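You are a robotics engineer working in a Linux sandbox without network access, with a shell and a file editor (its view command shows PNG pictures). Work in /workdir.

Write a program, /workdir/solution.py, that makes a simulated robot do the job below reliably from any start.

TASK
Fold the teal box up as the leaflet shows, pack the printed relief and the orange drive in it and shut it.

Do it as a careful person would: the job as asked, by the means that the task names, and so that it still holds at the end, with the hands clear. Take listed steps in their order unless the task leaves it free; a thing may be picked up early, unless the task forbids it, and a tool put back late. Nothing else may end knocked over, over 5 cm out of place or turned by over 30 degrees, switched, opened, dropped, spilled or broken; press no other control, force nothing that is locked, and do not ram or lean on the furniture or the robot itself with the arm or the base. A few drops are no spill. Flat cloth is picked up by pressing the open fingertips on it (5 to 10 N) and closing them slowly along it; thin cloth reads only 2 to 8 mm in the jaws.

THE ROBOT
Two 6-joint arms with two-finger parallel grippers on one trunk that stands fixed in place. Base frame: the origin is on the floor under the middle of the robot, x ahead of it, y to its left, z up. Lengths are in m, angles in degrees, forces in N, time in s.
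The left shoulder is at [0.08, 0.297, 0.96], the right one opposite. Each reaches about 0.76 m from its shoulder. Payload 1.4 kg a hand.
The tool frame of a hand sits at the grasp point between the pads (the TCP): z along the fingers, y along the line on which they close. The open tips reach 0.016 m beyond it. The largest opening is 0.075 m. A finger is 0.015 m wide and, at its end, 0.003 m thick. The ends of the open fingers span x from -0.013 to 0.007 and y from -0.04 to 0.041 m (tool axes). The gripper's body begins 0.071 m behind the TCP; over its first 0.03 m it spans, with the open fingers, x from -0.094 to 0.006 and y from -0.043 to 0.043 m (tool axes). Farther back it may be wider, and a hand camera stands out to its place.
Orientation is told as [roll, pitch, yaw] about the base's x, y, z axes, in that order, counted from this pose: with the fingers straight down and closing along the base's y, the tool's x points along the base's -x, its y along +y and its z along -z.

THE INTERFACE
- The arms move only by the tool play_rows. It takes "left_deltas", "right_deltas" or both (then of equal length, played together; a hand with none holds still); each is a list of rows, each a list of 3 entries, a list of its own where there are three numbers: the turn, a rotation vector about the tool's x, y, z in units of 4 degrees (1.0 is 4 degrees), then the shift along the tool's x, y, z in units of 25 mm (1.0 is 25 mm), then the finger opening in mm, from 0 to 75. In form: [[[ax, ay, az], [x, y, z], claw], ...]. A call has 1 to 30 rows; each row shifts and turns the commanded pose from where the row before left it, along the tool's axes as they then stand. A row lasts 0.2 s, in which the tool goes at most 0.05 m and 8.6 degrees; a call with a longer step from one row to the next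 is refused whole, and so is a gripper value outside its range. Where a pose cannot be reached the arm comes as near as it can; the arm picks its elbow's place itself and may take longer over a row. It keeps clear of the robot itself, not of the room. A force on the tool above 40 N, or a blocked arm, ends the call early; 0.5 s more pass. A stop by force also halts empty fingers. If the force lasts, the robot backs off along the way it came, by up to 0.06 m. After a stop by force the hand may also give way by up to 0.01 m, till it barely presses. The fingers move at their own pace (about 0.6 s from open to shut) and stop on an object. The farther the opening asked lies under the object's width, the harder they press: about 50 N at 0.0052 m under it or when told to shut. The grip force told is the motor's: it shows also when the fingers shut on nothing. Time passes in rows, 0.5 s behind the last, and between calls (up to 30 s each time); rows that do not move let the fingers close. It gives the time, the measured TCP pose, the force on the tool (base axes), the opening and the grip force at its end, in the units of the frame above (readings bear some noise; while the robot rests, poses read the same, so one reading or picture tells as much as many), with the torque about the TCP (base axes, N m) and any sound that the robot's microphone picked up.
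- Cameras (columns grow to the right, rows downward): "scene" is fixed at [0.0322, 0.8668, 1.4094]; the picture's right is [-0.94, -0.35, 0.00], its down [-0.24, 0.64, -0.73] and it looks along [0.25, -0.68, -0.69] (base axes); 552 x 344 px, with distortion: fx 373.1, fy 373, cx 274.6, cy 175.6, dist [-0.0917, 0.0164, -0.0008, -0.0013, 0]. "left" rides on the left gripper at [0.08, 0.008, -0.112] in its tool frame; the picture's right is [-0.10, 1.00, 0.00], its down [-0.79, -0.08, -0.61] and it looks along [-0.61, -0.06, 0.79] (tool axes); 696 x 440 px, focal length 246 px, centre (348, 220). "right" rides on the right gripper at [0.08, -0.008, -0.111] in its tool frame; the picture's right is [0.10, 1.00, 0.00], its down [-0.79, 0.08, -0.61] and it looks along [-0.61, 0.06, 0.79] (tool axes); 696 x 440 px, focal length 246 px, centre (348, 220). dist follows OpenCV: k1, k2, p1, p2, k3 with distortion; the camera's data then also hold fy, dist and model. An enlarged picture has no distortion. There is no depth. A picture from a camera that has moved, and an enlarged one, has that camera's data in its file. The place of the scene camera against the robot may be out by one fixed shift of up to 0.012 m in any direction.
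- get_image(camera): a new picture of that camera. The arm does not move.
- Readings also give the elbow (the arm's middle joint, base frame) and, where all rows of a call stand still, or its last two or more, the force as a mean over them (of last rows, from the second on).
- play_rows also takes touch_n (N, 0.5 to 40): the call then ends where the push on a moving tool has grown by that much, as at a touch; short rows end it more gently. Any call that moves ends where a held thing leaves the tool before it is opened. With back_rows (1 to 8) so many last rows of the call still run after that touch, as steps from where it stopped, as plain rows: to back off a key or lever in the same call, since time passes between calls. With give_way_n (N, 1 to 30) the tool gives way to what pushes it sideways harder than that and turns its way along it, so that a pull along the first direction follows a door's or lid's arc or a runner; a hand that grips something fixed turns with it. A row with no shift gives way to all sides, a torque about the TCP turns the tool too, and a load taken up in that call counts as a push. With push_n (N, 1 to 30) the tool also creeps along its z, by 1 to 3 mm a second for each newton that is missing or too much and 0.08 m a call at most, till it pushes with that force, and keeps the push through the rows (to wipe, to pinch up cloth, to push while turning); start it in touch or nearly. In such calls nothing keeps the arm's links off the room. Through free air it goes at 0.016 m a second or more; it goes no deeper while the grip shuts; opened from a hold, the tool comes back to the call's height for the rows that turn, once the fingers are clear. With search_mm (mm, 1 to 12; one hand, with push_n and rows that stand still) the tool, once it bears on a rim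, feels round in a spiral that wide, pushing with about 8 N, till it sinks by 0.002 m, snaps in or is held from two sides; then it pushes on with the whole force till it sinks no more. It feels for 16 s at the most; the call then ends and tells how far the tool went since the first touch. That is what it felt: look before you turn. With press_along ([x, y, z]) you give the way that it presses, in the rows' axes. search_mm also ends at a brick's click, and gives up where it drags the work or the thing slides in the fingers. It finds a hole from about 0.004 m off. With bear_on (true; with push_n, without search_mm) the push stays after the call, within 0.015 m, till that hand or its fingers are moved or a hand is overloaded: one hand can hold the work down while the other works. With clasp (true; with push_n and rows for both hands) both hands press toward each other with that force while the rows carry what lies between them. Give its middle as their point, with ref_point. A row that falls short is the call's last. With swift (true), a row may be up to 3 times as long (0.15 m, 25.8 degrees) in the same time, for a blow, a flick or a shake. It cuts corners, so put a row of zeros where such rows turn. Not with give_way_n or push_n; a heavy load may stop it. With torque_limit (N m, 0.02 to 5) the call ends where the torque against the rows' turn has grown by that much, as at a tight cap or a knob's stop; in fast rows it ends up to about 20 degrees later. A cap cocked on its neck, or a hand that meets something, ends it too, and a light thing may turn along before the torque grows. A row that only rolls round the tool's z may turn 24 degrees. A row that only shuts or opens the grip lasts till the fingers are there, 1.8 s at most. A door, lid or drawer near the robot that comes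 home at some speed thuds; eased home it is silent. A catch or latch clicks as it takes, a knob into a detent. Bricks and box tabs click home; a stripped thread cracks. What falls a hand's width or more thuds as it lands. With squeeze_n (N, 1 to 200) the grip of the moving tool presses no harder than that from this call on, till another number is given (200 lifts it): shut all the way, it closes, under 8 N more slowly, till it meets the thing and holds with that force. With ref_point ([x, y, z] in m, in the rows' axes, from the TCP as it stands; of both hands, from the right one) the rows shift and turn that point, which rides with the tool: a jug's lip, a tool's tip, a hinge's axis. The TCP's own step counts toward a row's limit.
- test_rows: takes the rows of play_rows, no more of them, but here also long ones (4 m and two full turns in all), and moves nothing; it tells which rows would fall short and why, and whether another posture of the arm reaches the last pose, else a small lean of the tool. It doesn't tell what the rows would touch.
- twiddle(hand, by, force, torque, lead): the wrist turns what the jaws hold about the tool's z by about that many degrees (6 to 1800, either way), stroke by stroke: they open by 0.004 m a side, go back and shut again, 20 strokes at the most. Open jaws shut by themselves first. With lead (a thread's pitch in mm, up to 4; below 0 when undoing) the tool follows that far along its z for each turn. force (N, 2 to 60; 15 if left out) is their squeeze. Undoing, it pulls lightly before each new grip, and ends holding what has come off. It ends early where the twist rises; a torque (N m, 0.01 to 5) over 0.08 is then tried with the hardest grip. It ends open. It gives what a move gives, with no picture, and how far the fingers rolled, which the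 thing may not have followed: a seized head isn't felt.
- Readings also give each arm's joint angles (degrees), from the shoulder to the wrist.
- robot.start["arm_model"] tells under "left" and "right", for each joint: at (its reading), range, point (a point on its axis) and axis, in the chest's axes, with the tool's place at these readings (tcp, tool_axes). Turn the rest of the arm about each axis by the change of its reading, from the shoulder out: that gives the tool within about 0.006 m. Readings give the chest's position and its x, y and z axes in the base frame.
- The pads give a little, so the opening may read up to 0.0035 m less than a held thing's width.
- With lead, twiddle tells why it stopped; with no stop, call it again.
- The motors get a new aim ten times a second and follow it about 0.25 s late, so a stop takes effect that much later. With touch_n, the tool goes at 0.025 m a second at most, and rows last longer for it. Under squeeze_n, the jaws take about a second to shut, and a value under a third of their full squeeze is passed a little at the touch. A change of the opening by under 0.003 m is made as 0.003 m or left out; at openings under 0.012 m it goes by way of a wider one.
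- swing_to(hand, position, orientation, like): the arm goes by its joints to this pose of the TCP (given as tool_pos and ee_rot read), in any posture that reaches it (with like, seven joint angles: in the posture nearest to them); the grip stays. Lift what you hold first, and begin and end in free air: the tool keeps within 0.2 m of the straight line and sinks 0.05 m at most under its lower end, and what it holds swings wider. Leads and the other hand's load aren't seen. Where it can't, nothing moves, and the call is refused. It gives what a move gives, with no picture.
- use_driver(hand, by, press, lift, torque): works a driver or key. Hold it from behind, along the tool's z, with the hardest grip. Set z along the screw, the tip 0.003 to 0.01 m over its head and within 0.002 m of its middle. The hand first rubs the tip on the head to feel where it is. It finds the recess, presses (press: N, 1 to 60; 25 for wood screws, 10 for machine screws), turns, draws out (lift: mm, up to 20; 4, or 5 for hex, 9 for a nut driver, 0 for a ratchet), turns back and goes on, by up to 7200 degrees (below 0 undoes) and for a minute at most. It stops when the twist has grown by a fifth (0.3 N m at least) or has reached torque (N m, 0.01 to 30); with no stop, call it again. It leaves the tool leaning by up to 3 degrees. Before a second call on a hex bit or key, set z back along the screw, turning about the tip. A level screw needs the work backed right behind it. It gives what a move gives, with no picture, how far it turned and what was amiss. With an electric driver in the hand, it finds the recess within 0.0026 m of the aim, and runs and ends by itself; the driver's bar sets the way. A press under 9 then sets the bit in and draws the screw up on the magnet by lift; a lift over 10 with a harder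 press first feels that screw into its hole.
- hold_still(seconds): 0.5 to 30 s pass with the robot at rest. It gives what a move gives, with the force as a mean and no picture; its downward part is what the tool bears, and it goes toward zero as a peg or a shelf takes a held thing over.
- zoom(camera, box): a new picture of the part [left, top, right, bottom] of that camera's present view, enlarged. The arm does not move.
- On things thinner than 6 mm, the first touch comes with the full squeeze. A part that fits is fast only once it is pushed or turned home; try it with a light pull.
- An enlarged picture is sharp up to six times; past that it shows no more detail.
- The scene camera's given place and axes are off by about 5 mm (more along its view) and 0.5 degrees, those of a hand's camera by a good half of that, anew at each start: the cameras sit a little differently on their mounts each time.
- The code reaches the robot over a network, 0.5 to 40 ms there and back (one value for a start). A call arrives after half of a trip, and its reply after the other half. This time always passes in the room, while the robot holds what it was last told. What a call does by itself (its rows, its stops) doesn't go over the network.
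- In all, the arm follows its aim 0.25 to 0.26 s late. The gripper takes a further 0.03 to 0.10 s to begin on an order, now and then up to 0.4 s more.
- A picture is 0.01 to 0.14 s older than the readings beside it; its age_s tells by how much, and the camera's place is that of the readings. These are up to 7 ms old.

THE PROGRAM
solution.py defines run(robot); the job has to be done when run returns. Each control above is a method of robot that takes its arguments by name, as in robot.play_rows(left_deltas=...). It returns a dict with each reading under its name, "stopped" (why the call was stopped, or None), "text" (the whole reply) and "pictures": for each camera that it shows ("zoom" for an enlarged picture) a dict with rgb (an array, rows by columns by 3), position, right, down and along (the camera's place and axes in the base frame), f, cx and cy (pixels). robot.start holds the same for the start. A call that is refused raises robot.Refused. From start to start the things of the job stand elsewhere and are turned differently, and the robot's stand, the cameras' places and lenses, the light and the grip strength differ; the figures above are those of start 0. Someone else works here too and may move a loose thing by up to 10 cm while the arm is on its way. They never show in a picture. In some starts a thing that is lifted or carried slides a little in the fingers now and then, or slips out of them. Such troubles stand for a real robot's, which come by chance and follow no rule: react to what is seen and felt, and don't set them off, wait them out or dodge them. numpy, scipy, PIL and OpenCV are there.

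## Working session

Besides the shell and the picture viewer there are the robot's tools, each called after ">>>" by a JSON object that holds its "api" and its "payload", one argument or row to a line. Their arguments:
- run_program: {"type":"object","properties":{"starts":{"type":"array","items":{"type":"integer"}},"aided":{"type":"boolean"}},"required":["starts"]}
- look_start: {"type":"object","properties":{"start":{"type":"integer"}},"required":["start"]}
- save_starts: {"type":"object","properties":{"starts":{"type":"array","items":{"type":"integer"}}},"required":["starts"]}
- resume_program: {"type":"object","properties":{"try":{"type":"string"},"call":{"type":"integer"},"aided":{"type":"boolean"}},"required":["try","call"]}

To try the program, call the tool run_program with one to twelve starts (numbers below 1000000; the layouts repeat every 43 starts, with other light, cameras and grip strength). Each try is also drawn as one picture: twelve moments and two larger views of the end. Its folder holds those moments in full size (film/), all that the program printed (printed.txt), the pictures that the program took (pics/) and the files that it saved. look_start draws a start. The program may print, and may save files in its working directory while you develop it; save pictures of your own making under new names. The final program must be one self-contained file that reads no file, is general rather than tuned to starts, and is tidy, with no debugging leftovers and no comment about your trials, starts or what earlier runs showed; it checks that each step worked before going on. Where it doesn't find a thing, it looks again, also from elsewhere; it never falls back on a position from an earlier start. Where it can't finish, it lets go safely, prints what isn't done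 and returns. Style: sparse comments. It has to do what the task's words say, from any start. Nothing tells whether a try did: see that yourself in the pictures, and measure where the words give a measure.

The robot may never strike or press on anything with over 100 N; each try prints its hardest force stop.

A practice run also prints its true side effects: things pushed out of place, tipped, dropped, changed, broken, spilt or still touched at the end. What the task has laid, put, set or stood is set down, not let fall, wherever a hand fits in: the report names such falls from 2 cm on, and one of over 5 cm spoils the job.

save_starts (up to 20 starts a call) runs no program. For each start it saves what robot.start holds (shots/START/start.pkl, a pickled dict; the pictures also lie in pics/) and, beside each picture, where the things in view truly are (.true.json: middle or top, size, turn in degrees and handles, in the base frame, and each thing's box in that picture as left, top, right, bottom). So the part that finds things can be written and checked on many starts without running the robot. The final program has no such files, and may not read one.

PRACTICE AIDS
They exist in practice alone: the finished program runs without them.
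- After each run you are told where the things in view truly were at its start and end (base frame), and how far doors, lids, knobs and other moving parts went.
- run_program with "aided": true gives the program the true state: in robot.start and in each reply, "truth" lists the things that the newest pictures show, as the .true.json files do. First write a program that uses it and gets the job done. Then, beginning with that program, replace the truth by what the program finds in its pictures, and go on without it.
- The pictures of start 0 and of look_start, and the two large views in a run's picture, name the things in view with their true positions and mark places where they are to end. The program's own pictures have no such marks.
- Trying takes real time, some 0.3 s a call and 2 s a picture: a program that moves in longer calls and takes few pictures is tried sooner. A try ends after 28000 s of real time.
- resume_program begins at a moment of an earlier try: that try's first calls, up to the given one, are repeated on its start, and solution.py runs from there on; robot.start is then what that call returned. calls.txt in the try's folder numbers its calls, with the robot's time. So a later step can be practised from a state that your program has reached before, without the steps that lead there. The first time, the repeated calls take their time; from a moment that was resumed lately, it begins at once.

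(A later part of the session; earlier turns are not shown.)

```bash
cd /workdir; cat src/d_eyes.py src/f_stage.py src/b_world.py
```

```text
from c_arm import *


class Watcher(Mover):
    """Keeps the box's place and hinge angles up to date from the hand cameras."""

    def __init__(self, robot):
        super().__init__(robot)
        self.box, self.angles, self.ground, self.views = None, {}, None, []

    def picture(self, arm, data=None):
        pic = Picture(data or self.call('get_image', camera=arm.hand)['pictures'][arm.hand])
        for part in arm.shape(arm.opening):
            pic.hide(inv(arm.TIP) @ arm.mount, part)
        if self.ground is None:
            self.views.append((pic, arm, arm.bent()))
        return pic

    def look(self, arm, *scans, span=15):
        """Each scan is (hinge, low, high) or a list of options for hinges that may have moved far."""
        scans = [[{s[0]: a} for a in np.arange(s[1], s[2] + 1, 3)] if isinstance(s, tuple) else s for s in scans]
        for span in (span, 40, 120):
            pic = self.picture(arm)
            eye = arm.eye()
            fit = CARD.track(pic, inv(self.box) @ eye, self.angles, scans, span)
            if fit['count'] >= 35 and fit['share'] >= (0.45 if fit['count'] > 90 else 0.55):
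                break
        else:
            raise Trouble('the box is not where it was expected')
        seen = eye @ inv(fit['T'])
        self.box = planar(*flat(seen))
        arm.fix = self.box @ inv(seen)
        arm.goal = arm.tip(arm.meant)
        self.angles = {k: a if 'ear' in k else max(a, 0) for k, a in fit['angles'].items()}
        return fit

    def facing(self, arm, p, lean=0, turn=0, roll=0):
        """A pose with the fingers down at p, leaning away from the arm's foot."""
        return pose(p, rot(Z, arm.bearing(p)) @ rpy(roll, -lean, 0) @ rot(Z, turn))

    def park(self, arm):
        self.travel(arm, self.facing(arm, np.array([290, 430 * arm.side, TABLE + 190])), 75)

    def sight(self, arm, yaws, pic=None):
        """Finds the flat blank anywhere in this hand's picture."""
        pic = pic or self.picture(arm)
        fits = [CARD.refine(pic, inv(B) @ arm.eye(), {}, {}, (16, 12, 9, 6, 4, 3, 2, 2), (40, 40, 30, 5, 5, 8))
                for B in CARD.search(pic, arm.eye(), yaws)]
        return max((f for f in fits if f['count'] > 70 and f['share'] > 0.7), key=lambda f: f['count'], default=None)

    def find_box(self):
        arm = self.left
        yaws, spots = np.arange(-180, 180, 4), [(420, 220), (330, 30), (340, 360), (340, 190)]
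        fit = self.sight(arm, yaws, self.picture(arm, self.robot.start['pictures'][arm.hand]))
        self.picture(self.right, self.robot.start['pictures']['right'])
        while not fit:
            if not spots:
                raise Trouble('the flat box is not to be seen')
            self.travel(arm, pose([*spots.pop(), TABLE + 260], rpy(0, -8, 0)), 75)
            fit = self.sight(arm, yaws)
        self.box = planar(*flat(arm.eye() @ inv(fit['T'])))
        return [(arm.bent(), fit)]

    def calibrate(self, arm, views):
        """Finds the arm's joint and camera errors from views of the flat blank."""
        spots = apply(self.box, [[0, v, 0] for v in range(-60, 200, 20)])
        spot = spots[norm(spots[:, :2] - [380, 170 * arm.side], axis=1).argmin()]
        foot, known = arm.pivots[0] * [1, 1, 0], self.box
        out = unit(spot * [1, 1, 0] - foot)
        for back, height, lean, turn, roll in ((50, 150, 8, 0, 0), (120, 160, 5, 55, 0), (80, 105, 20, 20, -25),
                                               (80, 105, 20, -20, 25), (120, 125, 12, -55, 0)):
            for r in np.arange(min((spot - foot) @ out - back, 370 / max(out[0], 0.8)), 150, -10):
                T = self.facing(arm, foot + r * out + (TABLE + height) * Z, lean, turn, roll)
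                if arm.margin(T) > 6:
                    self.travel(arm, T, 75)
                    fit = self.sight(arm, flat(self.box)[2] + np.arange(-12, 13, 3))
                    if fit:
                        views.append((arm.bent(), fit))
                        known = self.adjust(arm, views, known)
                    break
        if len(views) < 3:
            raise Trouble('the %s hand cannot see the box' % arm.hand)
        if arm is self.left:
            self.box = planar(*flat(known))
        arm.base = self.box @ inv(known)
        arm.goal = arm.tip(arm.meant)

    def adjust(self, arm, views, box):
        """Fits the arm's errors and the box's place, as this arm would read it, to the views."""
        spread = np.array([1, 1, 1, 2.5, 2.5, 2.5, 2, 2, 3, 0.25, 0.25, 0.25, 99, 99, 3, 0.4, 0.4, 99])
        level = planar(*flat(box))
        roots = [np.linalg.cholesky(fit['H'] + 1e-6 * np.eye(6)).T / np.sqrt(fit['count']) / 0.2 for _, fit in views]

        def residuals(x):
            into = inv(level @ shift(x[12:]))
            misfit = [root @ unshift(into @ arm.eye(q, x[:12]) @ inv(fit['T'])) for root, (q, fit) in zip(roots, views)]
            return np.r_[np.ravel(misfit), x / spread]

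        x = least_squares(residuals, np.r_[arm.error, np.zeros(6)], loss='soft_l1', f_scale=3).x
        arm.error = x[:12]
        arm.goal = arm.tip(arm.meant)
        return level @ shift(x[12:])

    def angle(self, *names):
        return sum(self.angles.get(name, 0) for name in names)


class Crease:
    """Hand poses in the plane across a crease: s runs outward from it, z up from the table."""

    def __init__(self, job, arm, at, way, flip, lean=0, room=56):
        self.job, self.arm, self.origin, self.way = job, arm, np.r_[at, 0.0], np.r_[way, 0.0]
        self.flip, self.lean, self.room, self.lead = flip, lean, room, 0

    def tips(self, s, z, roll, gap, force=(0, 0), outer=False, shut=None):
        """Puts the inner (or outer) fingertip at s, z; a positive roll lifts the outer one."""
        across = self.way * cos(roll) + Z * sin(roll)
        R = frame(self.way * sin(roll) - Z * cos(roll), self.flip * np.cross(Z, self.way)) @ rot(Y, -self.lean)
        half = -gap / 2 if outer else gap / 2
        T = self.job.box @ pose(self.origin + s * self.way + z * Z + half * across, R)
        push = self.job.box[:3, :3] @ (force[0] * self.way + force[1] * Z)
        return aim(T, gap if shut is None else shut, push, -half * np.sign(R[:, 1] @ across))

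    def where(self):
        """Measured (s, z) of the inner and the outer fingertip."""
        T = inv(self.job.box) @ self.arm.tip()
        half = T[:3, 1] * np.sign(T[:3, 1] @ self.way) * self.arm.opening / 2
        return (T[:3, 3] - self.origin + [-half, half]) @ np.c_[self.way, Z]
from e_things import *


class Stager(Handler):
    """Slides the box to where a step can be done. A need is a hand, its key poses, and spots that it lands on."""

    def slacks(self, B, needs):
        x, y, yaw = flat(B)
        yield min(32 - abs(y - 140), 3 * (12 - abs(yaw)))
        yield min(self.ground.room(self.card(B)) - 4, self.ground.support(apply(B, corners((-60,), (-87, 130), (0,)))))
        for _, _, spots in needs:
            yield min(self.ground.room(apply(B, spots)), self.ground.support(apply(B, spots)))
        for arm, way, _ in needs:
            for point in way:
                yield arm.margin(moved(B, point))

    def best_place(self, needs):
        best = (-np.inf, None)
        places = corners(range(335, 450, 10), (140, 122, 158), (0, 4, -4, 8, -8))
        for B in (planar(*p) for p in sorted(places, key=lambda p: norm((p - [388, 140, 0]) * [1, 2.5, 9]))):
            least = np.inf
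            for slack in self.slacks(B, needs):
                least = min(least, slack)
                if least <= best[0] + 1:
                    break
            else:
                best = (least, B)
            if best[0] >= 12:
                break
        return best

    def stage(self, *needs, within=None):
        """Meets the first need, and if it can the later ones too."""
        needs = [(arm, [moved(inv(self.box), point) for point in way], spots) for arm, way, spots in needs]
        if not within and min(self.slacks(self.box, needs[:1])) > 0:
            return
        for count in sorted({len(needs), min(len(needs), 2), 1}, reverse=True):
            slack, goal = self.best_place(needs[:count])
            if slack > 6:
                break
        for attempt in range(7):
            off = flat(goal) - flat(self.box)
            near = np.abs([off[0], off[1] / 2, 3 * wrap(off[2])]).max() < (within or 20) + 2 * attempt
            if near and min(self.slacks(self.box, needs[:count])) > min(slack - 5, 0) - attempt / 2:
                return
            self.drag(goal)
        raise Trouble('the box does not slide into place')

    def drag(self, goal, press=11):
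        """Slides the box toward the goal with the left hand's open fingertips."""
        arm, hub = self.left, np.array([0, 108.0, 3])
        turn = wrap(flat(goal)[2] - flat(self.box)[2])
        start, end = apply(self.box, hub), apply(goal, hub)
        if abs(turn) > 60:
            turn, end = self.turnabout(start, end, turn)
        # The box follows a twist only while it slides lengthwise, so it is swayed to and fro.
        sways = np.ceil(max(2.5 * abs(turn) - abs((end - start) @ self.box[:3, 1]), 0) / 70) * (abs(turn) > 3)

        def carried(t):
            B = planar(*(start + t * (end - start))[:2], flat(self.box)[2] + t * turn)
            return B @ pose((70 * abs(wrap(sways * t, 1)) * (1 if abs(turn) < 60 else -1) - hub[1]) * Y)

        steps = np.linspace(0, 1, int(8 * max(sways, 1) * (norm(end - start) // (80 * max(sways, 1)) + 1)) + 1)
        boxes = [carried(t) for t in steps]
        self.clear(boxes[::len(boxes) // 10 + 1] + [boxes[-1], goal])
        self.park(self.right)
        # On the narrow back wall the table resists a turn least.
        options = [self.box @ pose(hub, rpy(0, -lean, yaw)) for lean in (0, 10) for yaw in (90, -90)[:1 if self.angles else 2]]
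        options += [self.facing(arm, apply(self.box, [0, v, 3]), lean) for lean in (0, 12, 24, 36, 48) for v in (0, 180, 240)]
        for T in options:
            path = [B @ inv(self.box) @ T for B in boxes]
            if arm.margin(*[aim(P, 0, -press * Z) for P in path[::len(path) // 6 + 1] + path[-1:]], raised(T, 75)) > 6:
                self.box = planar(*flat(self.slide(arm, path, 75, press) @ self.box))
                self.travel(arm, self.facing(arm, apply(self.box, [0, 60, 130])), 75)
                self.look(arm, span=120 if abs(turn) > 15 else 25)
                return
        raise Trouble('the box is out of reach')

    def turnabout(self, start, end, turn):
        """A box that lies the wrong way round first goes where it has room, then its short end swings past the far side."""
        hubs = corners(range(460, 290, -10), (end[1], end[1] - 20, end[1] + 20), (TABLE + 3,))
        hub = max(hubs, key=lambda p: min(self.ground.room(p[None]) - 235, 10) - abs(p[0] - max(end[0], self.ground.edge + 130)) / 20)
        if norm(hub - start) > 25 or self.ground.room(start[None]) < 230:
            return 0, hub
        return turn % 360, start
from b_vision import *


def corners(xs, ys, zs):
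    return np.array([(x, y, z) for x in xs for y in ys for z in zs], float)


class Ground:
    """A plan of the table: its near edge, its right end, and how much room there is at each place."""
    CELL, CORNER = 5.0, np.array([50, -700])
    GRID = np.dstack([*(CORNER[:, None, None] + CELL * np.mgrid[:180, :290]), np.full((180, 290), TABLE)])

    def __init__(self, views, box):
        seen = wood = 0
        for pic, T in views:
            px = pic.project(T, self.GRID)
            near = 1 / (1 + (norm(self.GRID - T[:3, 3], axis=2) / 350) ** 4)
            seen, wood = seen + near * sample(pic.shown, px), wood + near * sample(pic.shown * pic.wood, px)
        card = np.zeros(self.GRID.shape[:2], 'u1')
        for outline in CARD.outlines():
            cv2.fillConvexPoly(card, np.int32(self.cells(apply(box, outline)) + 0.5), 1)
        wood, known = wood > 0.55 * seen + 1e-3, (seen > 1e-2) & (card == 0)
        x, y = self.GRID[..., 0], self.GRID[..., 1]

        def begin(region, axis):
            share = (wood & region).sum(axis) / ((known & region).sum(axis) + 5)
            return np.argmax(np.convolve(share > 0.6, np.ones(10), 'valid') > 9)

        self.edge = x[begin((y > -250) & (y < 450), 1), 0]
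        self.end = y[0, begin((x > self.edge + 30) & (x < self.edge + 220), 0)]
        taken = ~wood & (cv2.dilate(card, np.ones((3, 3), 'u1')) == 0) & (x > self.edge + 120) & (y > self.end + 30)
        disc = cv2.getStructuringElement(cv2.MORPH_ELLIPSE, (19, 19))
        blocked = cv2.dilate(cv2.morphologyEx(taken.astype('u1'), cv2.MORPH_OPEN, disc), np.ones((7, 7), 'u1')) & taken
        self.field = self.CELL * (cv2.distanceTransform(1 - blocked, cv2.DIST_L2, 5) - cv2.distanceTransform(blocked, cv2.DIST_L2, 5))

    def cells(self, P):
        return ((np.asarray(P)[..., :2] - self.CORNER) / self.CELL)[..., ::-1]

    def room(self, P):
        """Distance to the leaflet, which leans away."""
        return (sample(self.field, self.cells(P), 200) + 0.4 * (P[:, 2] - TABLE)).min()

    def support(self, P):
        return (P[:, :2] - [self.edge, self.end]).min()


class Thing:
    """A block-shaped thing to pack; its pose has x along its length."""

    def __init__(self, name, size):
        self.name, self.size, self.pose = name, size, None
        length, width, height = size
        self.corners = corners((-length / 2, length / 2), (-width / 2, width / 2), (0, height))
        self.points = corners(np.linspace(-0.5, 0.5, 13) * length, np.linspace(-0.5, 0.5, 7) * width, (0, height))

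    def distance(self, T, P):
        return (np.abs(apply(inv(T), P)[:, :2]) - np.array(self.size[:2]) / 2).max(1).min()

    def evidence(self, pic):
        own = pic.orange
        if self.name == 'drive':
            count, labels = cv2.connectedComponents(own.astype('u1'))
            filled = np.zeros(own.shape, 'u1')
            for k in np.where(np.bincount(labels.ravel()) > 40)[0][1:]:
                cv2.fillConvexPoly(filled, cv2.convexHull(np.argwhere(labels == k)[:, ::-1].astype('i4')), 1)
            own = own | (filled > 0) & ~pic.wood & (pic.teal < 0.5)
        else:
            own = ~(pic.wood | pic.orange | (pic.teal > 0.5))
        return (2 * own.astype('f4') - 1) * pic.shown

    def candidates(self, pic, T, evidence, allowed):
        plan = sample(evidence, pic.project(T, Ground.GRID + self.size[2] / 2 * Z)).astype('f4')
        yaws, scores = np.arange(0, 180, 15), []
        for yaw in yaws:
            shape = np.zeros((41, 41), 'u1')
            px = (self.corners @ rot(Z, yaw).T)[:, 1::-1] / Ground.CELL + 20
            cv2.fillConvexPoly(shape, cv2.convexHull(np.int32(16 * px)), 1, shift=4)
            pattern = 2 * shape.astype('f4') - cv2.dilate(shape, np.ones((7, 7), 'u1'))
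            scores.append(cv2.filter2D(plan, -1, pattern) / np.abs(pattern).sum())
        best = np.max(scores, 0) * allowed
        for _ in range(4):
            i, j = np.unravel_index(best.argmax(), best.shape)
            if best[i, j] > 0.3:
                yield np.r_[Ground.GRID[i, j, :2], yaws[np.argmax(scores, 0)[i, j]]]
                best[max(i - 10, 0):i + 11, max(j - 10, 0):j + 11] = 0

    def find(self, pic, T, allowed, floor=0):
        """The best match of the thing's silhouette: its quality, the share of it in view, and its pose."""
        evidence, found = self.evidence(pic), []

        def cover(p, grow=1.0):
            px = pic.outline(T, apply(raised(planar(*p), floor), self.corners * [(1 + grow) / 2, grow, 1]))
            low = np.clip(px.min(0), 0, 2000).astype(int)
            part = evidence[low[1]:max(int(px[:, 1].max()) + 2, 0), low[0]:max(int(px[:, 0].max()) + 2, 0)]
            mask = np.zeros(part.shape, 'u1')
            if part.size:
                cv2.fillConvexPoly(mask, np.int32(16 * (px - low)), 1, shift=4)
            return np.array([part[mask > 0].sum(), np.abs(part[mask > 0]).sum(), cv2.contourArea(px)])

        for p in self.candidates(pic, T, evidence, allowed):
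            for step in (6, 6, 4, 4, 2, 2, 1, 1):
                p = max((p + step * d for d in corners(*[(0, -1, 1)] * 3)), key=lambda q: cover(q)[0])
            inner, ring = cover(p), cover(p, 1.5) - cover(p, 1.15)
            quality = (inner[0] / (inner[1] + 1) - ring[0] / (ring[1] + 1)) / 2
            if inner[1] > max(0.5 * inner[2], 120):
                found.append((quality, min(inner[1] / inner[2], 1), raised(planar(*p), floor)))
        return max((f for f in found if f[0] > 0.6), key=lambda f: f[0], default=None)
```

```bash
cd /workdir; cat src/g_fold.py src/h_front.py
```

```text
from f_stage import *


def ray(a):
    return np.array([cos(a), sin(a)])


class Folder(Stager):
    """The hand moves that bend the card."""

    def pin(self, arm, u, v, press, lean=35, roll=0, brace=0):
        """Holds the card down with the shut fingertips."""
        options = [self.facing(arm, apply(self.box, [u, v, 3]), lean + k, 0, -roll * arm.side) for k in (0, -5, 5, -10, 10, -15, 15, -20)]
        T = next((T for T in options if arm.margin(aim(T, 0, -press * Z), raised(T, 90)) > 4), options[0])
        self.travel(arm, raised(T, 90), 0)
        self.go(arm, raised(T, 10))
        self.settle(arm, 3)
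        self.go(arm, raised(T, -3), aim(T, 0, -press * Z), aim(T, 0, -press * Z - brace * self.box[:3, 1]), pace=4)

    def land(self, c, d, roll, height, gap=75):
        self.go(c.arm, c.tips(-d, height, roll, gap))
        self.settle(c.arm)
        self.go(c.arm, c.tips(-d, 7, roll, gap), pace=9)

    def let_go(self, c, d, roll):
        gap = c.arm.opening
        way = ((roll, 10, 20, 12), (roll, 20, 35, 10), (roll - 4, 65, 70, 8), (roll / 2, 75, 75, 6))
        self.go(c.arm, *[c.tips(-d, 3, r, min(gap + wide, 75), (0, -force), shut=min(gap + wider, 75)) for r, wide, wider, force in way],
                c.tips(-d, 4, 7, 75, (0, -2)), c.tips(-d, 12, 0, 75))

    def catch(self, c, length, attempt, d=17, press=23):
        """Lifts a flat flap by friction on its edge, with the outer tip just down on the table."""
        arm, origin, gap = c.arm, c.origin, length + d
        squeeze, drop = ((16, 2.2), (14, 2.7), (17, 1.8), (13, 3.1))[attempt % 4]
        tilt = -atan2(drop, gap + 6)
        self.land(c, d, tilt, 14, gap + 6)
        self.go(arm, *[c.tips(-d, 3, tilt, gap + 6, (0, -force)) for force in (0, 5, press)], pace=2)
        inner, outer = c.where()
        c.origin = origin + (inner + [d, -3]) @ [c.way, Z]
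        tilt = -atan2(2 * drop - (inner - outer)[1], gap + 3)
        self.go(arm, c.tips(-d, 3, tilt, gap + 6, (-5, -press)), *[c.tips(-d, 3, tilt, gap, (-5, -press), shut=length)] * 4, squeeze_n=squeeze)
        self.note(c, 'sq')
        c.origin = origin + (c.where()[0] + [d, -3]) @ [c.way, Z]
        self.go(arm, *[c.tips(-d, 3, roll, arm.opening, (-5, -press), shut=length) for roll in (0, 3, 6, 9, 12, 15, 18, 21, 24)])
        self.note(c, 'roll')
        self.let_go(c, d, 24)
        c.origin = origin

    def pinch(self, c, length, angle, end, seconds, press=22, top=28):
        """Bends a flap further: one tip bears on the box, the other pad gets under the edge, the hand rolls."""
        arm, origin, d = c.arm, c.origin, min(69 - length * cos(angle), 0.78 * c.room)
        gap = d + length * cos(angle) + 1.5 * sin(angle)

        def bear(roll, gap, shut=None, force=press):
            return c.tips(-d, 3, roll, gap, (0, -force), shut=shut)

        self.land(c, d, -1, length * sin(angle) + 12)
        self.go(arm, bear(-1, 75, force=0), bear(-1, 75, force=5), bear(-1, 75), *[bear(-1, gap, gap - 8)] * 4, pace=2, squeeze_n=5)
        self.note(c, 'sq')
        c.origin = origin + (c.where()[0] + [d, -3]) @ [c.way, Z]
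        lever = d + np.clip(arm.opening - gap, -6, 6)
        height = length * sin(angle) - 1.5 - 1.5 * cos(angle) + arm.opening * sin(1)
        way = []
        for roll in (*np.linspace(2, top, 9), top):
            rise = min(lever * sin(roll) + height + 1.5 * cos(roll), 0.9 * length)
            gap = lever * cos(roll) + np.sqrt(length ** 2 - rise ** 2) + 1.5 * sin(angle) - 1 - 2.5 * roll / top
            way.append(bear(roll, min(gap, arm.opening), gap))
        self.go(arm, *way, squeeze_n=14)
        self.note(c, 'roll')
        if rise > 0.82 * length and end > top + 90:
            last = (lever * sin(end) + 1.5) / sin(end - top) - 2
            self.go(arm, *[bear(top, g) for g in np.linspace(gap, min(last, gap), 7)], squeeze_n=20)
            self.note(c, 'over')
        self.hold(seconds if rise > 0.82 * length else 2)
        self.let_go(c, d, top)
        c.origin = origin

    def overfold(self, c, length, angle, end, seconds, crush=0, press=18):
        """Closes the jaws over a standing flap, to lay it in past the upright."""
        edge = length * cos(angle) + 1.5
        d = min(68 - edge, c.room)

        def bear(roll, gap, force=press):
            return c.tips(-d, 3, roll, gap, (0, -force))

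        self.land(c, d, 0, length + 10)
        self.go(c.arm, bear(0, 75, 0), bear(0, 75), pace=2, squeeze_n=30)
        path = []
        for a in np.linspace(93, end, int((end - 93) / 7) + 2):
            s, z = 0.72 * length * ray(a) + 1.5 * ray(a - 90) + [d, -1.5]
            roll = min(a - 88, 28, atan2(z, s))
            path.append((roll, (d * sin(a) + 1.5 + 1.5 * cos(a)) / sin(a - roll)))
        self.go(c.arm, *[bear(0, gap) for gap in np.arange(d + edge, d + 3, -5)], *[bear(*k) for k in path])
        self.note(c, 'overfold')
        if crush and d > 53:
            self.crush(c, crush, seconds)
        else:
            self.hold(seconds)
        self.go(c.arm, *[bear(roll, gap + 6, 10) for roll, gap in path[:2:-2]], bear(8, 70, 8), c.tips(-d, 8, 0, 75))

    def crush(self, c, press, seconds):
        """Leans on the laid-in flap with the outer tip alone."""
        gap, reach = c.arm.opening, c.where()[1] - [0, 1.5]
        way = [c.tips(*([0, 1.5] + norm(reach) * ray(atan2(*reach[::-1]) + k)), roll, gap - k / 3, (-0.21 * press, -press), outer=True)
               for k, roll in ((4, 26), (9, 22), (15, 16), (20, 10))]
        self.go(c.arm, *way)
        self.note(c, 'crush')
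        self.hold(seconds)
        self.note(c, 'held')
        self.go(c.arm, *way[2::-1])

    def crease(self, name):
        """The crease of a flap that one hand can raise, and the flap's length."""
        if name == 'top':
            return Crease(self, self.left, [-12, -129.5], [0, -1], -1, room=36), 47.1
        s = -1 if name[-1] == '-' else 1
        at, way, flip, length = {'side': ([81.5 * s, 30], [s, 0], s, 41.8), 'wing': ([77.1 * s, 221], [s, 0], -s, 33.5),
                                 'flap': ([0, 292.5], [0, 1], 1, 32)}[name[:4]]
        return Crease(self, self.left, at, way, flip), length

    def flap_need(self, name):
        c, length = self.crease(name)
        way = [c.tips(length - 69, 3, -3, 75, (0, -22)), c.tips(-44, 3, 28, 50, (0, -22))]
        return c.arm, way, c.origin + (length + 14) * c.way + np.outer([-15, 15], np.cross(Z, c.way))

    def raise_flap(self, name, wanted, enough, end, seconds, crush=0):
        """Bends a flap again and again until it stays up."""
        (c, length), folds = self.crease(name), 0
        self.angles.setdefault(name, 0)
        self.lift(c.arm, 70)
        self.travel(c.arm, c.tips(-45, 75, 0, 75))
        self.look(c.arm, (name, 0, 110))
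        for attempt in range(14):
            angle = self.angles[name]
            if angle >= (enough if folds else wanted) or folds == 4:
                break
            if angle < 6:
                self.catch(c, length, attempt)
            elif angle < 48:
                self.pinch(c, length, angle, min(end, 135), seconds)
            else:
                self.overfold(c, length, angle, min(end + 4 * folds * (end > 150), 170), min(seconds * (1 + folds), 25), crush)
                folds += 1
            self.go(c.arm, raised(c.arm.goal, 45), c.tips(-45, 75, 0, 75))
            self.look(c.arm, (name, 0, 110))
        if self.angles[name] < enough - 4:
            raise Trouble('the %s does not stay up' % name.strip('+-'))

    def push_ear(self, arm, su, sv, angle, end, seconds, r=36):
        """Sweeps an ear inward with the shut fingers."""
        side, v = self.angle('side+' if su > 0 else 'side-'), sv * Y
        up, inward = su * cos(side) * X + sin(side) * Z, cos(side) * Z - su * sin(side) * X
        hinge = np.array([81.5 * su, 83.2 * sv, 1.5]) + 14 * up

        def at(a, lean, back=0):
            p = apply(self.box, hinge + r * (cos(a) * v + sin(a) * inward) + (6 + back) * (sin(a) * v - cos(a) * inward))
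            return self.facing(arm, p, lean, -np.clip(wrap(sv * 90 + flat(self.box)[2] - arm.bearing(p)), -104, 104))

        lean = next((k for k in (0, 8, 16, 24, 32) if arm.margin(*[at(a, k) for a in (angle, 90, end)]) > 5), 40)
        start = at(angle, lean, 16 + 34 * cos(angle) * max(su * (inv(self.box) @ at(0, lean))[0, 0], 0))
        self.travel(arm, raised(start, 60), 0)
        self.go(arm, start)
        self.settle(arm, 2.5)
        self.go(arm, *[at(a, lean) for a in np.linspace(angle, end, int((end - angle) / 10) + 2)])
        self.note(None, 'ear %d' % lean)
        self.hold(seconds)
        self.go(arm, *[at(a, lean) for a in np.linspace(end, 60, 6)], raised(at(60, lean), 85))

    def fold_ears(self, sv, wanted, end, seconds):
        arm = self.left if sv > 0 else self.right
        helper, names = self.other(arm), [('back ear' if sv > 0 else 'front ear') + k for k in '+-']
        self.lift(arm, 120)
        self.park(arm)
        self.pin(helper, 0, -105 * sv, 12)
        for su, name in zip((1, -1), names):
            for attempt in range(3):
                if self.angle(name) < wanted:
                    self.push_ear(arm, su, sv, self.angle(name), min(end + 5 * attempt, 170), seconds * (1 + attempt))
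                    self.look(arm, (name, 0, 120))
        self.lift(helper, 100)
        if min(map(self.angle, names)) < wanted - 8:
            raise Trouble('an ear does not stay in')
from g_fold import *


def combinations(**ranges):
    return [dict(zip(ranges, values)) for values in itertools.product(*ranges.values())]


def on_front(front, top, inner, r, off=0):
    """A point of the inner wall, r from its hinge, across the front crease."""
    return [0, 1.5] + 42.9 * ray(front) + 6.8 * ray(front + top) + r * ray(front + top + inner) + off * ray(front + top + inner - 90)


class Builder(Folder):
    """Raises the front wall and rolls the inner wall over the ears."""

    def front_need(self, lean=12):
        c = Crease(self, self.right, [0, -86.6], [0, -1], -1, lean)
        way = [c.tips(-45, 72, -45, 70), c.tips(-7, 10, 0, 10, (0, -20)), c.tips(-7, 80, 0, 0), c.tips(30, 130, -45, 70)]
        return c.arm, way, corners((-15, 15), (-190,), (0,))

    def raise_front(self):
        """Bends the front wall, with the creased inner wall standing on it, until it stays half up."""
        c = Crease(self, self.left, [-12, -86.6], [0, -1], -1, room=46)
        for _ in range(7):
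            front, top = self.angle('front'), self.angle('top')
            if front > 46:
                return
            self.go(c.arm, c.tips(-30, 100, 0, 75))
            if front + top < 100:
                self.go(c.arm, c.tips(-4, 80, 0, 75), c.tips(-4, 14, 0, 75))
            self.pinch(c, 44.4, front, 96, 6)
            self.go(c.arm, raised(c.arm.goal, 80), c.tips(-30, 100, 0, 75))
            self.look(c.arm, combinations(front=range(0, 66, 3), top=(top - 8, top, top + 8)))
        raise Trouble('the front wall does not stay up')

    def work_to(self, c, point, within=1.5):
        """Goes to a waypoint in contact, leading the command until the tips arrive. The box follows the pinning hand."""
        T, gap, wrench = point
        way, pin = self.box[:3, :3] @ c.way, self.other(c.arm)
        for _ in range(4):
            held = pin.tip()[:3, 3]
            self.go(c.arm, (pose(c.lead * way) @ T, gap, wrench), pace=5)
            slip = pose((pin.tip()[:3, 3] - held) * [1, 1, 0])
            self.box, T = slip @ self.box, slip @ T
            miss = (c.arm.tip() - T)[:3, 3] @ way
            if abs(miss) < within:
                break
            c.lead = np.clip(c.lead - 1.2 * miss, -20, 20)

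    def roll_over(self, c, r=31):
        """The outer finger stands the wall up, the inner one brings the inner wall down over the ears."""
        arm, front, top = c.arm, self.angle('front'), self.angle('top', 'inner')

        def foot(front, height):
            return [0, 1.5] + height * ray(front) + 1.5 * ray(front - 90)

        def astride(front, height, slope, force):
            bend = min(slope - front, 90)
            span = foot(front, height) - on_front(front, bend, slope - front - bend, r, 1.5)
            return c.tips(*foot(front, height), min(atan2(span[1], span[0]), 0), norm(span), force, outer=True)

        c.lead, start = 0, foot(front, 26) + [5, -5]
        self.go(arm, c.tips(*(start + 60), -45, 70, outer=True), c.tips(*(start + 10), -45, 70, outer=True))
        self.settle(arm, 2.5)
        self.go(arm, c.tips(*start, -45, 70, outer=True),
                *[c.tips(*foot(a, 26), -45, 70, (a - front) / 7 * ray(a + 90), outer=True) for a in np.linspace(front, 80, 4)], pace=6, squeeze_n=35)
        self.work_to(c, c.tips(*foot(86, 26), -45, 70, (-5, 0), outer=True))
        self.note(c, 'up')
        for height, slope, force in ((26, 86 + top - 8, (-5, 0)), (24, 170, (-2, -3)), (20, 185, (0, -6)), (16, 200, (0, -7)), (13, 215, (-1, -7))):
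            self.work_to(c, astride(86, height, slope, force))
            self.note(c, slope)
        for slope in (230, 245, 258, 270):
            self.work_to(c, astride(88, 11, slope, (-2, -5)), 2.5)
            self.note(c, slope)
        lead = pose(c.lead * self.box[:3, :3] @ c.way)
        self.go(arm, *[moved(lead, c.tips(2, 12, 0, 9.8, (-1.5, -4), outer=True, shut=4))] * 4)
        self.note(c, 'clamp')
        self.go(arm, c.tips(-8, 12, 0, 9.8), *[c.tips(-18, 12, 0, 30)] * 3, c.tips(-18, 70, 0, 30), c.tips(20, 100, -20, 52))

    def seat(self, c):
        """Presses on the wall's top, so that the tabs click into their slots."""
        self.go(c.arm, *[c.tips(-6.5, 62, 0, 0)] * 2, c.tips(-6.5, 53, 0, 0))
        self.settle(c.arm)
        self.go(c.arm, *[c.tips(-6.5, 44, 0, 0, (0, -force)) for force in (0, 4, 8, 14, 20, 20)], pace=3)
        self.note(c, 'seat')
        self.go(c.arm, c.tips(-6.5, 46, 0, 0), c.tips(-6.5, 75, 0, 0), c.tips(20, 100, -20, 52))

    def fold_front(self):
        arm = self.right
        self.lift(arm, 120)
        self.park(arm)
        if self.angles.setdefault('front', 0) < 10:
            self.raise_flap('top', 70, 66, 145, 3)
        self.raise_front()
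        lean = next((k for k in (0, 6, 12) if arm.margin(*self.front_need(k)[1]) > 10), 18)
        c, clicks = Crease(self, arm, [0, -86.6], [0, -1], -1, lean), self.clicks
        self.pin(self.left, 0, 70, 16, 18, 24, 3)
        self.travel(arm, c.tips(85, 95, -35, 52))
        self.look(arm)
        for _ in range(5):
            if self.angle('top', 'inner') < 150:
                self.roll_over(c)
                self.angles.update({'front ear+': 90, 'front ear-': 90, 'side+': 88, 'side-': 88})
            else:
                self.seat(c)
            self.look(arm, combinations(front=range(42, 96, 6), top=(60, 80), inner=(0, 25, 50)) + combinations(front=(90,), top=(75, 85), inner=(95, 105)))
            if self.clicks > clicks and self.angle('top', 'inner') > 150:
                self.lift(self.left, 100)
                return
        raise Trouble('the front wall does not lock')
```

```bash
cd /workdir; cat src/i_lid.py src/j_job.py dev.py st/once.py st/full.py
```

```text
from h_front import *


def on_lid(back, lid, r, off=1.5):
    """A point of the lid, r from its hinge and `off` outside its middle, across the back crease."""
    return [0, 1.5] + 43 * ray(back) + r * ray(back + lid) + off * ray(back + lid - 90)


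def ahead(p):
    """The same point across the front crease."""
    return np.array([-p[0] - 173.3, p[1]])


class Closer(Builder):
    """Swings the lid over and tucks its flap in."""

    def lid_needs(self):
        back, front = Crease(self, self.left, [42, 86.7], [0, 1], 1), Crease(self, self.right, [-18, -86.6], [0, -1], -1, 20)
        middle = corners((0,), (0,), (0,))
        return ((self.left, [back.tips(215, 30, -36, 0), back.tips(-116, 107, -36, 0)], middle),
                (self.right, [front.tips(-46, 110, 2, 65), front.tips(-20, 46, 0, 25, (0, -10))], middle))

    def steady(self):
        """Holds the box by its front wall, leaning out of the flap's way."""
        c = Crease(self, self.right, [-18, -86.6], [0, -1], -1, 10)
        self.lift(c.arm, 100)
        self.travel(c.arm, c.tips(60, 110, -35, 52))
        self.look(c.arm)
        self.go(c.arm, c.tips(-5, 70, -35, 0), c.tips(-5, 54, -35, 0))
        self.settle(c.arm)
        self.go(c.arm, *[c.tips(-5, 43, -35, 0, (0, -force)) for force in (0, 0, 2, 5, 10)], pace=4)
        self.note(c, 'steady')

    def raise_lid(self):
        """Lifts the lid by its flap until it stays off the table."""
        c, flap = Crease(self, self.left, [0, 86.7], [0, 1], 1), self.angle('flap')

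        def grip(t, r, gap, shut=None):
            roll = t + flap - 90
            return c.tips(*(on_lid(0.85 * t, 0.15 * t, 162.8, 0) + r * ray(t + flap) - gap / 2 * ray(roll)), roll, gap, shut=shut)

        self.travel(c.arm, grip(0, 85, 26))
        self.go(c.arm, grip(0, 42, 26))
        self.settle(c.arm)
        self.go(c.arm, grip(0, 16, 26), pace=12)
        self.go(c.arm, *[grip(0, 16, 3, 0)] * 4, squeeze_n=12)
        self.note(c, 'grip')
        self.go(c.arm, *[grip(t, 16, 3, 0) for t in (5, 10, 20, 30, 40, 50, 58, 65, 50, 40, 28)], pace=19)
        self.go(c.arm, *[grip(28, 16, 30)] * 3, grip(28, 55, 30), c.tips(190, 170, -10, 30))

    def swing_lid(self):
        """Pushes the lid over from behind, until the wings are between the sides."""
        c = Crease(self, self.left, [42, 86.7], [0, 1], 1)

        def behind(back, lid):
            return c.tips(*(on_lid(back, lid, 164, 4) - 30 * ray(max(back + lid, 59))), -36, 0)

        self.go(c.arm, c.tips(235, 150, -15, 0), c.tips(245, 70, -28, 0), c.tips(215, 30, -36, 0), behind(13, 0))
        self.go(c.arm, *[behind(*k) for k in ((22, 2), (30, 4), (42, 7), (54, 9), (66, 11), (78, 12), (90, 14), (91, 25), (91, 35))], pace=15)
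        self.note(c, 'upright')
        self.go(c.arm, *[behind(91, lid) for lid in (45, 55, 63)], pace=15)
        self.note(c, 'swung')
        self.angles.update({'back': 91, 'lid': 63})

    def tuck(self):
        """The right hand takes the lid over and bends the flap in; the left one backs the box."""
        c, stop = Crease(self, self.right, [-18, -86.6], [0, -1], -1, 20), Crease(self, self.left, [-18, 86.7], [0, 1], 1)
        arm = c.arm

        def on(lid, up, roll, gap, force=0):
            return c.tips(*ahead(on_lid(90.5, lid, 141, 1.5 + up)), roll, gap, (0, -force))

        def astride(slope, flap, force=0):
            knee = on_lid(90.5, slope - 90.5, 162.8, 0)
            inner = ahead(knee - 22 * ray(slope) + 5.5 * ray(slope - 90))
            span = ahead(knee + 22 * ray(slope + flap) + 2.5 * ray(slope + flap - 90)) - inner
            return c.tips(*inner, atan2(span[1], span[0]), norm(span), -force * ray(180 - slope))

        lid = min(self.angle('back', 'lid') - 91, 66)
        self.go(arm, on(lid, 16, -18, 65))
        self.look(arm, ('lid', 45, 80), span=20)
        self.go(arm, on(lid, 16, -18, 65), on(68, 0, -18, 65), pace=10)
        self.note(c, 'take')
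        self.go(stop.arm, raised(stop.arm.goal, 15), stop.tips(45, 100, -30, 0), stop.tips(35, 30, -12, 0), stop.tips(25, 6, -12, 0))
        self.settle(stop.arm)
        self.go(stop.arm, stop.tips(6, 5, -12, 0), stop.tips(6, -3, -12, 0), *[stop.tips(6, -2, -12, 0, (0, -k)) for k in (3, 8, 15)], pace=5)
        self.note(stop, 'stop')
        self.go(arm, on(68, 2, 2, 65))
        self.look(arm, ('lid', 60, 78))
        rest = bent = min(self.angle('flap'), 70)
        self.go(arm, on(68, 2, 2, 65), astride(159, rest - 12))
        for flap, force in ((102, 4), (108, 5.5), (114, 7), (120, 8.5)):
            self.go(arm, *[astride(160, a, force * (a - rest) / (flap - rest)) for a in np.linspace(bent, flap, int((flap - bent) / 7) + 2)],
                    *[astride(slope, flap, force) for slope in (160, 163, 166, 169, 171)], squeeze_n=30)
            self.note(c, 'tuck')
            if arm.miss()[2] < 6:
                self.go(arm, on(81, 4, -30, 40), on(82, 3, -15, 36), on(90, 2, 0, 30, 2), *[on(90, 0, 0, 30, 8)] * 3, pace=6)
                self.note(c, 'pressed')
                self.hold(8)
                break
            self.go(arm, astride(166, flap, force), astride(160, flap, force))
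            bent = flap
        else:
            self.go(arm, astride(159, rest - 12), on(68, 2, 2, 65))
        self.go(stop.arm, stop.tips(8, 0, -12, 0), stop.tips(16, 5, -12, 0), stop.tips(50, 60, -12, 0), stop.tips(90, 130, -12, 0))
        self.go(arm, arm.goal, raised(arm.goal, 30), on(55, 25, -10, 65), pace=10)

    def shut(self):
        left, right = self.arms
        for _ in range(5):
            slope = self.angle('back', 'lid')
            if slope > 174:
                return
            if slope < 125:
                self.steady()
                if slope < 10:
                    self.lift(left, 100)
                    self.travel(left, self.crease('flap')[0].tips(-45, 75, 0, 75))
                    self.look(left, ('flap', 30, 100))
                    self.raise_lid()
                    self.look(left, combinations(back=range(0, 45, 3), lid=(0, 6)))
                    if self.angle('back', 'lid') < 10:
                        self.lift(right, 100)
                        continue
                self.swing_lid()
                out = -self.box[:3, 1]
                self.go(right, right.goal, *[pose(k * out + h * Z) @ right.goal for k, h in ((10, 8), (50, 30), (60, 90))])
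            self.tuck()
            self.hold(3)
            self.look(right, combinations(back=(78, 84, 89), lid=range(45, 97, 3)))
        raise Trouble('the lid does not stay shut')
from i_lid import *


class Job(Closer):

    def prepare(self):
        views = self.find_box()
        self.park(self.right)
        self.calibrate(self.left, views)
        self.park(self.left)
        self.calibrate(self.right, [])
        self.survey()

    def fold_sides(self):
        names = ['side+', 'side-', 'wing+', 'wing-']
        for k, name in enumerate(names[:2]):
            if self.angle(name) < 78:
                self.stage(*map(self.flap_need, names[k:]), self.front_need(), within=None if self.angles else 10)
                self.park(self.right)
                self.raise_flap(name, 84, 82, 138, 8, 20)

    def tuck_ears(self):
        self.stage(self.front_need(), self.flap_need('top'))
        self.fold_ears(1, 88, 163, 4)
        self.fold_ears(-1, 80, 152, 3)

    def build_front(self):
        self.lift(self.left, 120)
        self.park(self.left)
        self.search(self.things)
        self.clear([self.box])
        self.fold_front()

    def crease_lid(self):
        self.lift(self.right, 120)
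        self.park(self.right)
        for name, *how in (('wing+', 88, 87, 161, 8), ('wing-', 88, 87, 163, 8), ('flap', 48, 48, 105, 2)):
            if self.angle(name) < how[0]:
                self.stage(self.flap_need(name), self.flap_need('wing-'), self.pack_need(), *self.lid_needs())
                self.raise_flap(name, *how)

    def slots(self):
        return [self.box @ pose([u, 2, 3], rot(Z, 90)) for u in (33, -33)]

    def pack_need(self):
        return self.right, [raised(self.grip(self.slots()[0], 35), h) for h in (0, 65)], corners((0,), (0,), (0,))

    def packed(self, thing):
        u, v, _ = np.abs(apply(inv(self.box), apply(thing.pose, thing.corners)) - [0, 2, 0]).max(0)
        return max(u, v) < 69

    def inspect(self):
        """Looks into the box from above."""
        arm = self.left
        self.lift(arm, 130)
        self.travel(arm, self.facing(arm, apply(self.box, [0, 25, 150]), -8), 75)
        self.look(arm)
        pic, inside = self.picture(arm), norm(Ground.GRID - self.box[:3, 3], axis=2) < 75
        for thing in self.things:
            found = thing.find(pic, arm.eye(), inside, 3)
            self.note(None, thing, found)
            if found:
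                thing.pose = found[2]
            elif self.packed(thing):
                thing.pose = None
        self.park(arm)
        self.search([thing for thing in self.things if thing.pose is None])

    def pack(self):
        self.stage(self.pack_need(), *self.lid_needs())
        self.inspect()
        for _ in range(12):
            loose = [thing for thing in self.things if not self.packed(thing)]
            if not loose:
                return
            thing = min(loose, key=lambda thing: thing.pose[0, 3])
            self.locate(thing)
            free = [Q for Q in self.slots() if thing.distance(Q, self.others(thing)) > 3]
            if self.carry(thing, free, (30, 35, 25, 40), 58):
                self.lift(self.right, 120)
                self.park(self.right)
                self.inspect()
            else:
                self.shift_aside(thing, [self.box])
        raise Trouble('the things are not in the box')

    def recover(self):
        """Sets down what is held, and draws both hands back."""
        for arm in self.arms[::-1]:
            try:
                arm.goal = arm.tip(arm.meant)
                if arm is self.right and self.held and arm.opening > 45:
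                    self.bring(*self.held, 62)
                    self.put(self.held[0])
                self.held = None
                self.go(arm, *[aim(arm.goal, min(arm.opening + 8, 75))] * 2, arm.goal @ pose(-55 * Z), pace=12)
                self.lift(arm, 150)
                self.park(arm)
            except Trouble as trouble:
                print('While drawing back:', trouble)

    def work(self):
        steps = [(self.prepare, 'find the box and the things'), (self.fold_sides, 'raise the sides'),
                 (self.tuck_ears, 'fold the ears in'), (self.build_front, 'roll the front wall over'),
                 (self.crease_lid, 'raise the wings and the flap'), (self.pack, 'pack the relief and the drive'),
                 (self.shut, 'shut the lid')]
        for k, (step, _) in enumerate(steps):
            for _ in range(4):
                try:
                    step()
                    break
                except Trouble as trouble:
                    print('Trouble:', trouble)
                    self.recover()
            else:
                print('Not done:', '; '.join(words for _, words in steps[k:]))
                return
        for arm in self.arms:
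            self.lift(arm, 130)
            self.park(arm)
        print('The box is folded, packed and shut.')


def run(robot):
    Job(robot).work()
import sys,glob,pickle,json,time
sys.path.insert(0,'/workdir/src')
import importlib,os
top=importlib.import_module(sorted(os.path.basename(f)[:-3] for f in glob.glob('/workdir/src/?_*.py'))[-1])
globals().update({k:v for k,v in vars(top).items() if not k.startswith('__')})
np.set_printoptions(linewidth=200,suppress=True,precision=1)
NM={'front wall':'front','wall top':'top','inner wall':'inner','back wall':'back','lid':'lid','lid flap':'flap','left side':'side-','right side':'side+','left front ear':'front ear-','right front ear':'front ear+','left back ear':'back ear-','right back ear':'back ear+','left lid wing':'wing-','right lid wing':'wing+'}
SH={k:(''.join(w[0] for w in k.rstrip('+-').split())+k[-1] if k[-1] in'+-' else k[:3]) for k in NM.values()}
Base=Job
class Dev(Base):
    n=0
    def __init__(s,robot):
        s.truth={};s.tr={};s.absorb(robot.start);s.mock=type(robot).__name__=='Mock';s.clock=0;super().__init__(robot)
    def absorb(s,r):
        for t in r.get('truth',[]):
            k=t['name'].replace('teal box ','');s.truth[k]=t
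            if k in NM: s.tr[NM[k]]=t['now']
    def call(s,name,**k):
        r=super().call(name,**k);s.absorb(r);s.n+=1;s.clock=r.get('clock',s.clock)
        if r.get('stopped') or 'out of reach' in r.get('text',''): print(s.n,'STOP',(r.get('stopped') or r['text'][r['text'].find('out of reach')-11:])[:200])
        if r.get('heard'): print(s.n,'SOUND',r['heard'])
        s.save()
        return r
    def trueB(s): t=s.truth['teal box'];return np.array([t['centre'][0]*1000,t['centre'][1]*1000,t['yaw']])
    def ang(s,*names): return ' '.join('%s=%.0f'%(SH[k],s.tr[k]) for k in (names or s.tr) if k in s.tr and abs(s.tr[k])>.5)
    def look(s,arm,*scans,**k):
        if s.mock: s.n+=1;return s.robot.look(s,arm,scans)
        f=super().look(arm,*scans,**k)
        names=[x for sc in scans for x in([sc[0]] if isinstance(sc,tuple) else sc[0])]
        names+=[k for k in s.tr if k not in names and abs(s.tr[k]-s.angle(k))>5]
        print(s.n,'look',arm.hand[0],f['count'],'%.2f'%f['share'],flat(s.box),flat(s.box)-s.trueB() if s.truth else '',' '.join('%s=%.0f/%.0f'%(SH[k],s.angle(k),s.tr.get(k,-1)) for k in names))
        s.save()
        return f
    def st(s,c,tag,*names):
        a=c.arm;w=c.where()
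        print(s.n,tag,'in',w[0],'out',w[1],'F',a.force,'gap %.1f %.0f'%(a.opening,a.grip),s.ang(*names))
    def note(s,c,tag,*names):
        if isinstance(tag,Thing):
            f=names[0];t=s.truth.get('printed relief' if tag.name=='relief' else 'orange drive')
            d=flat(f[2])-[t['centre'][0]*1000,t['centre'][1]*1000,t['yaw']] if f and t else np.zeros(3);d[2]=wrap(d[2],180)
            print(s.n,'spy',tag.name,f and '%.2f %.2f %s %s'%(f[0],f[1],flat(f[2]),d))
        elif c: s.st(c,tag,*s.changed())
        else: print(s.n,tag,s.ang(*s.changed()))
    def changed(s):
        last=s.__dict__.setdefault('last',{});ch=[k for k in s.tr if abs(s.tr[k]-last.get(k,0))>1.5];last.update({k:s.tr[k] for k in ch});return ch or ['none']
    def save(s):
        keep=s.__dict__.pop("changed",None)
        try: s.save0()
        finally:
            if keep: s.changed=keep
    def save0(s):
        if not s.mock: pickle.dump({k:(v if k!='views' else []) for k,v in s.__dict__.items() if k not in('robot','ground')},open('state%d.pkl'%s.n,'wb'))
        if not s.mock and getattr(s,'ground',None) and not os.path.exists('ground.pkl'): pickle.dump(s.ground,open('ground.pkl','wb'))
    def sight(s,arm,yaws,pic=None):
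        if s.mock and pic is None: return dict(T=inv(s.box)@arm.eye(),H=np.eye(6)*1000,count=200,share=1)
        f=super().sight(arm,yaws,pic);print(s.n,'sight',f and (f['count'],round(f['share'],2)));return f
    def shot(s,w=60,p=None):
        c=s.robot.start['pictures'].get('scene') if not hasattr(s,'cam0') else s.cam0
        pic=Picture(dict(c,rgb=np.zeros((8,8,3),'u1')));x,y=pic.project(pic.T,s.box[:3,3] if p is None else p)
        x=np.clip(x,w,552-w);y=np.clip(y,w*.62,344-w*.62)
        return s.call('zoom',camera='scene',box=[int(x-w),int(y-w*.62),int(x+w),int(y+w*.62)])
def traced(name):
    def f(s,*a,**k):
        print(s.n,'>>',name,*[x.name if isinstance(x,Thing) else x if isinstance(x,str) else flat(x) for x in a if isinstance(x,(Thing,str)) or getattr(x,'shape',0)==(4,4)],'t=%.0f'%s.clock);s.save()
        r=getattr(Base,name)(s,*a,**k)
        if name=='survey': print('ground',s.ground.edge,s.ground.end,[next((x for x in range(400,900,5) if s.ground.room(np.array([[x,y,TABLE]]))<=0),0) for y in (-100,20,170,360)])
        return r
    setattr(Dev,name,f)
for k in 'survey fold_sides tuck_ears build_front crease_lid pack shut recover drag pull take put raise_flap raise_front roll_over seat steady raise_lid swing_lid tuck'.split(): traced(k)
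def rundir(run): return glob.glob('/workdir/runs/%03d_start%d'%run if isinstance(run,tuple) else '/workdir/runs/%03d_*'%run)[0]
def back(robot,run,n):
    s=Dev.__new__(Dev);s.__dict__=pickle.load(open(rundir(run)+'/state%d.pkl'%n,'rb'));s.robot=robot;s.mock=type(robot).__name__=='Mock'
    g=rundir(run)+'/ground.pkl';s.ground=pickle.load(open(g,'rb')) if os.path.exists(g) else None
    s.cam0=pickle.load(open('/workdir/shots/%d/start.pkl'%(int(rundir(run).split('start')[1])%43),'rb'))['pictures']['scene'];s.cam0['rgb']=None
    if s.mock and hasattr(robot,'sync'): robot.sync(s)
    return s
def getpic(f):
    p=json.load(open(f+'.json'));p['rgb']=cv2.imread(f+'.png')[:,:,::-1].copy();return p
def balls(a):
    T=a.goal;g=a.gap/2;B=[]
    for sy in (1,-1):
        for h,r,xs in ((4,5,(0,)),(14,7,(-1,-11)),(28,8,(-2,-14,-26)),(44,11,(-5,-22,-40)),(62,14,(-8,-32,-56,-78))): B+=[(x,sy*(g+r*.6),-h,r) for x in xs]
    B+=[(x,y,-100,20) for x in (-12,-44,-76) for y in (-30,0,30)]+[(-44,0,z,36) for z in (-135,-170,-205)]+[(80,0,-128,22),(45,0,-140,12),(10,0,-150,12)]
    B=np.array(B,float);F,P,A=a.chain(a.meant)
    arm=[np.r_[P[3],50],np.r_[P[4],45]]+[np.r_[P[3]+(P[2]-P[3])*t,42] for t in (.25,.5,.75,1)]
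    return np.vstack([np.c_[apply(T,B[:,:3]),B[:,3]],arm])
def apart(s):
    A,C=balls(s.left),balls(s.right);return (norm(A[:,None,:3]-C[:,:3],axis=2)-A[:,None,3]-C[:,3]).min()
def find(robot,cands):
    if type(robot).__name__=='Mock': return back(robot,*next((c for c in cands if c[0][1]==int(sys.argv[1])),cands[0]))
    p=np.array(robot.start['left_tool_pos'])*1000;q=np.array(robot.start['right_tool_pos'])*1000
    def d(c):
        b=back(robot,*c);return norm(b.left.chain(b.left.q)[0][:3,3]-p)+norm(b.right.chain(b.right.q)[0][:3,3]-q)
    return back(robot,*min(cands,key=d))
import sys; sys.path.insert(0,'/workdir')
from dev import *
class Quit(Exception): pass
def quit(s): raise Quit()
def run(robot):
    Dev.recover=quit
    try: Dev(robot).work()
    except Quit: pass
import sys; sys.path.insert(0,'/workdir')
from dev import *
def run(robot):
    Dev(robot).work()
```

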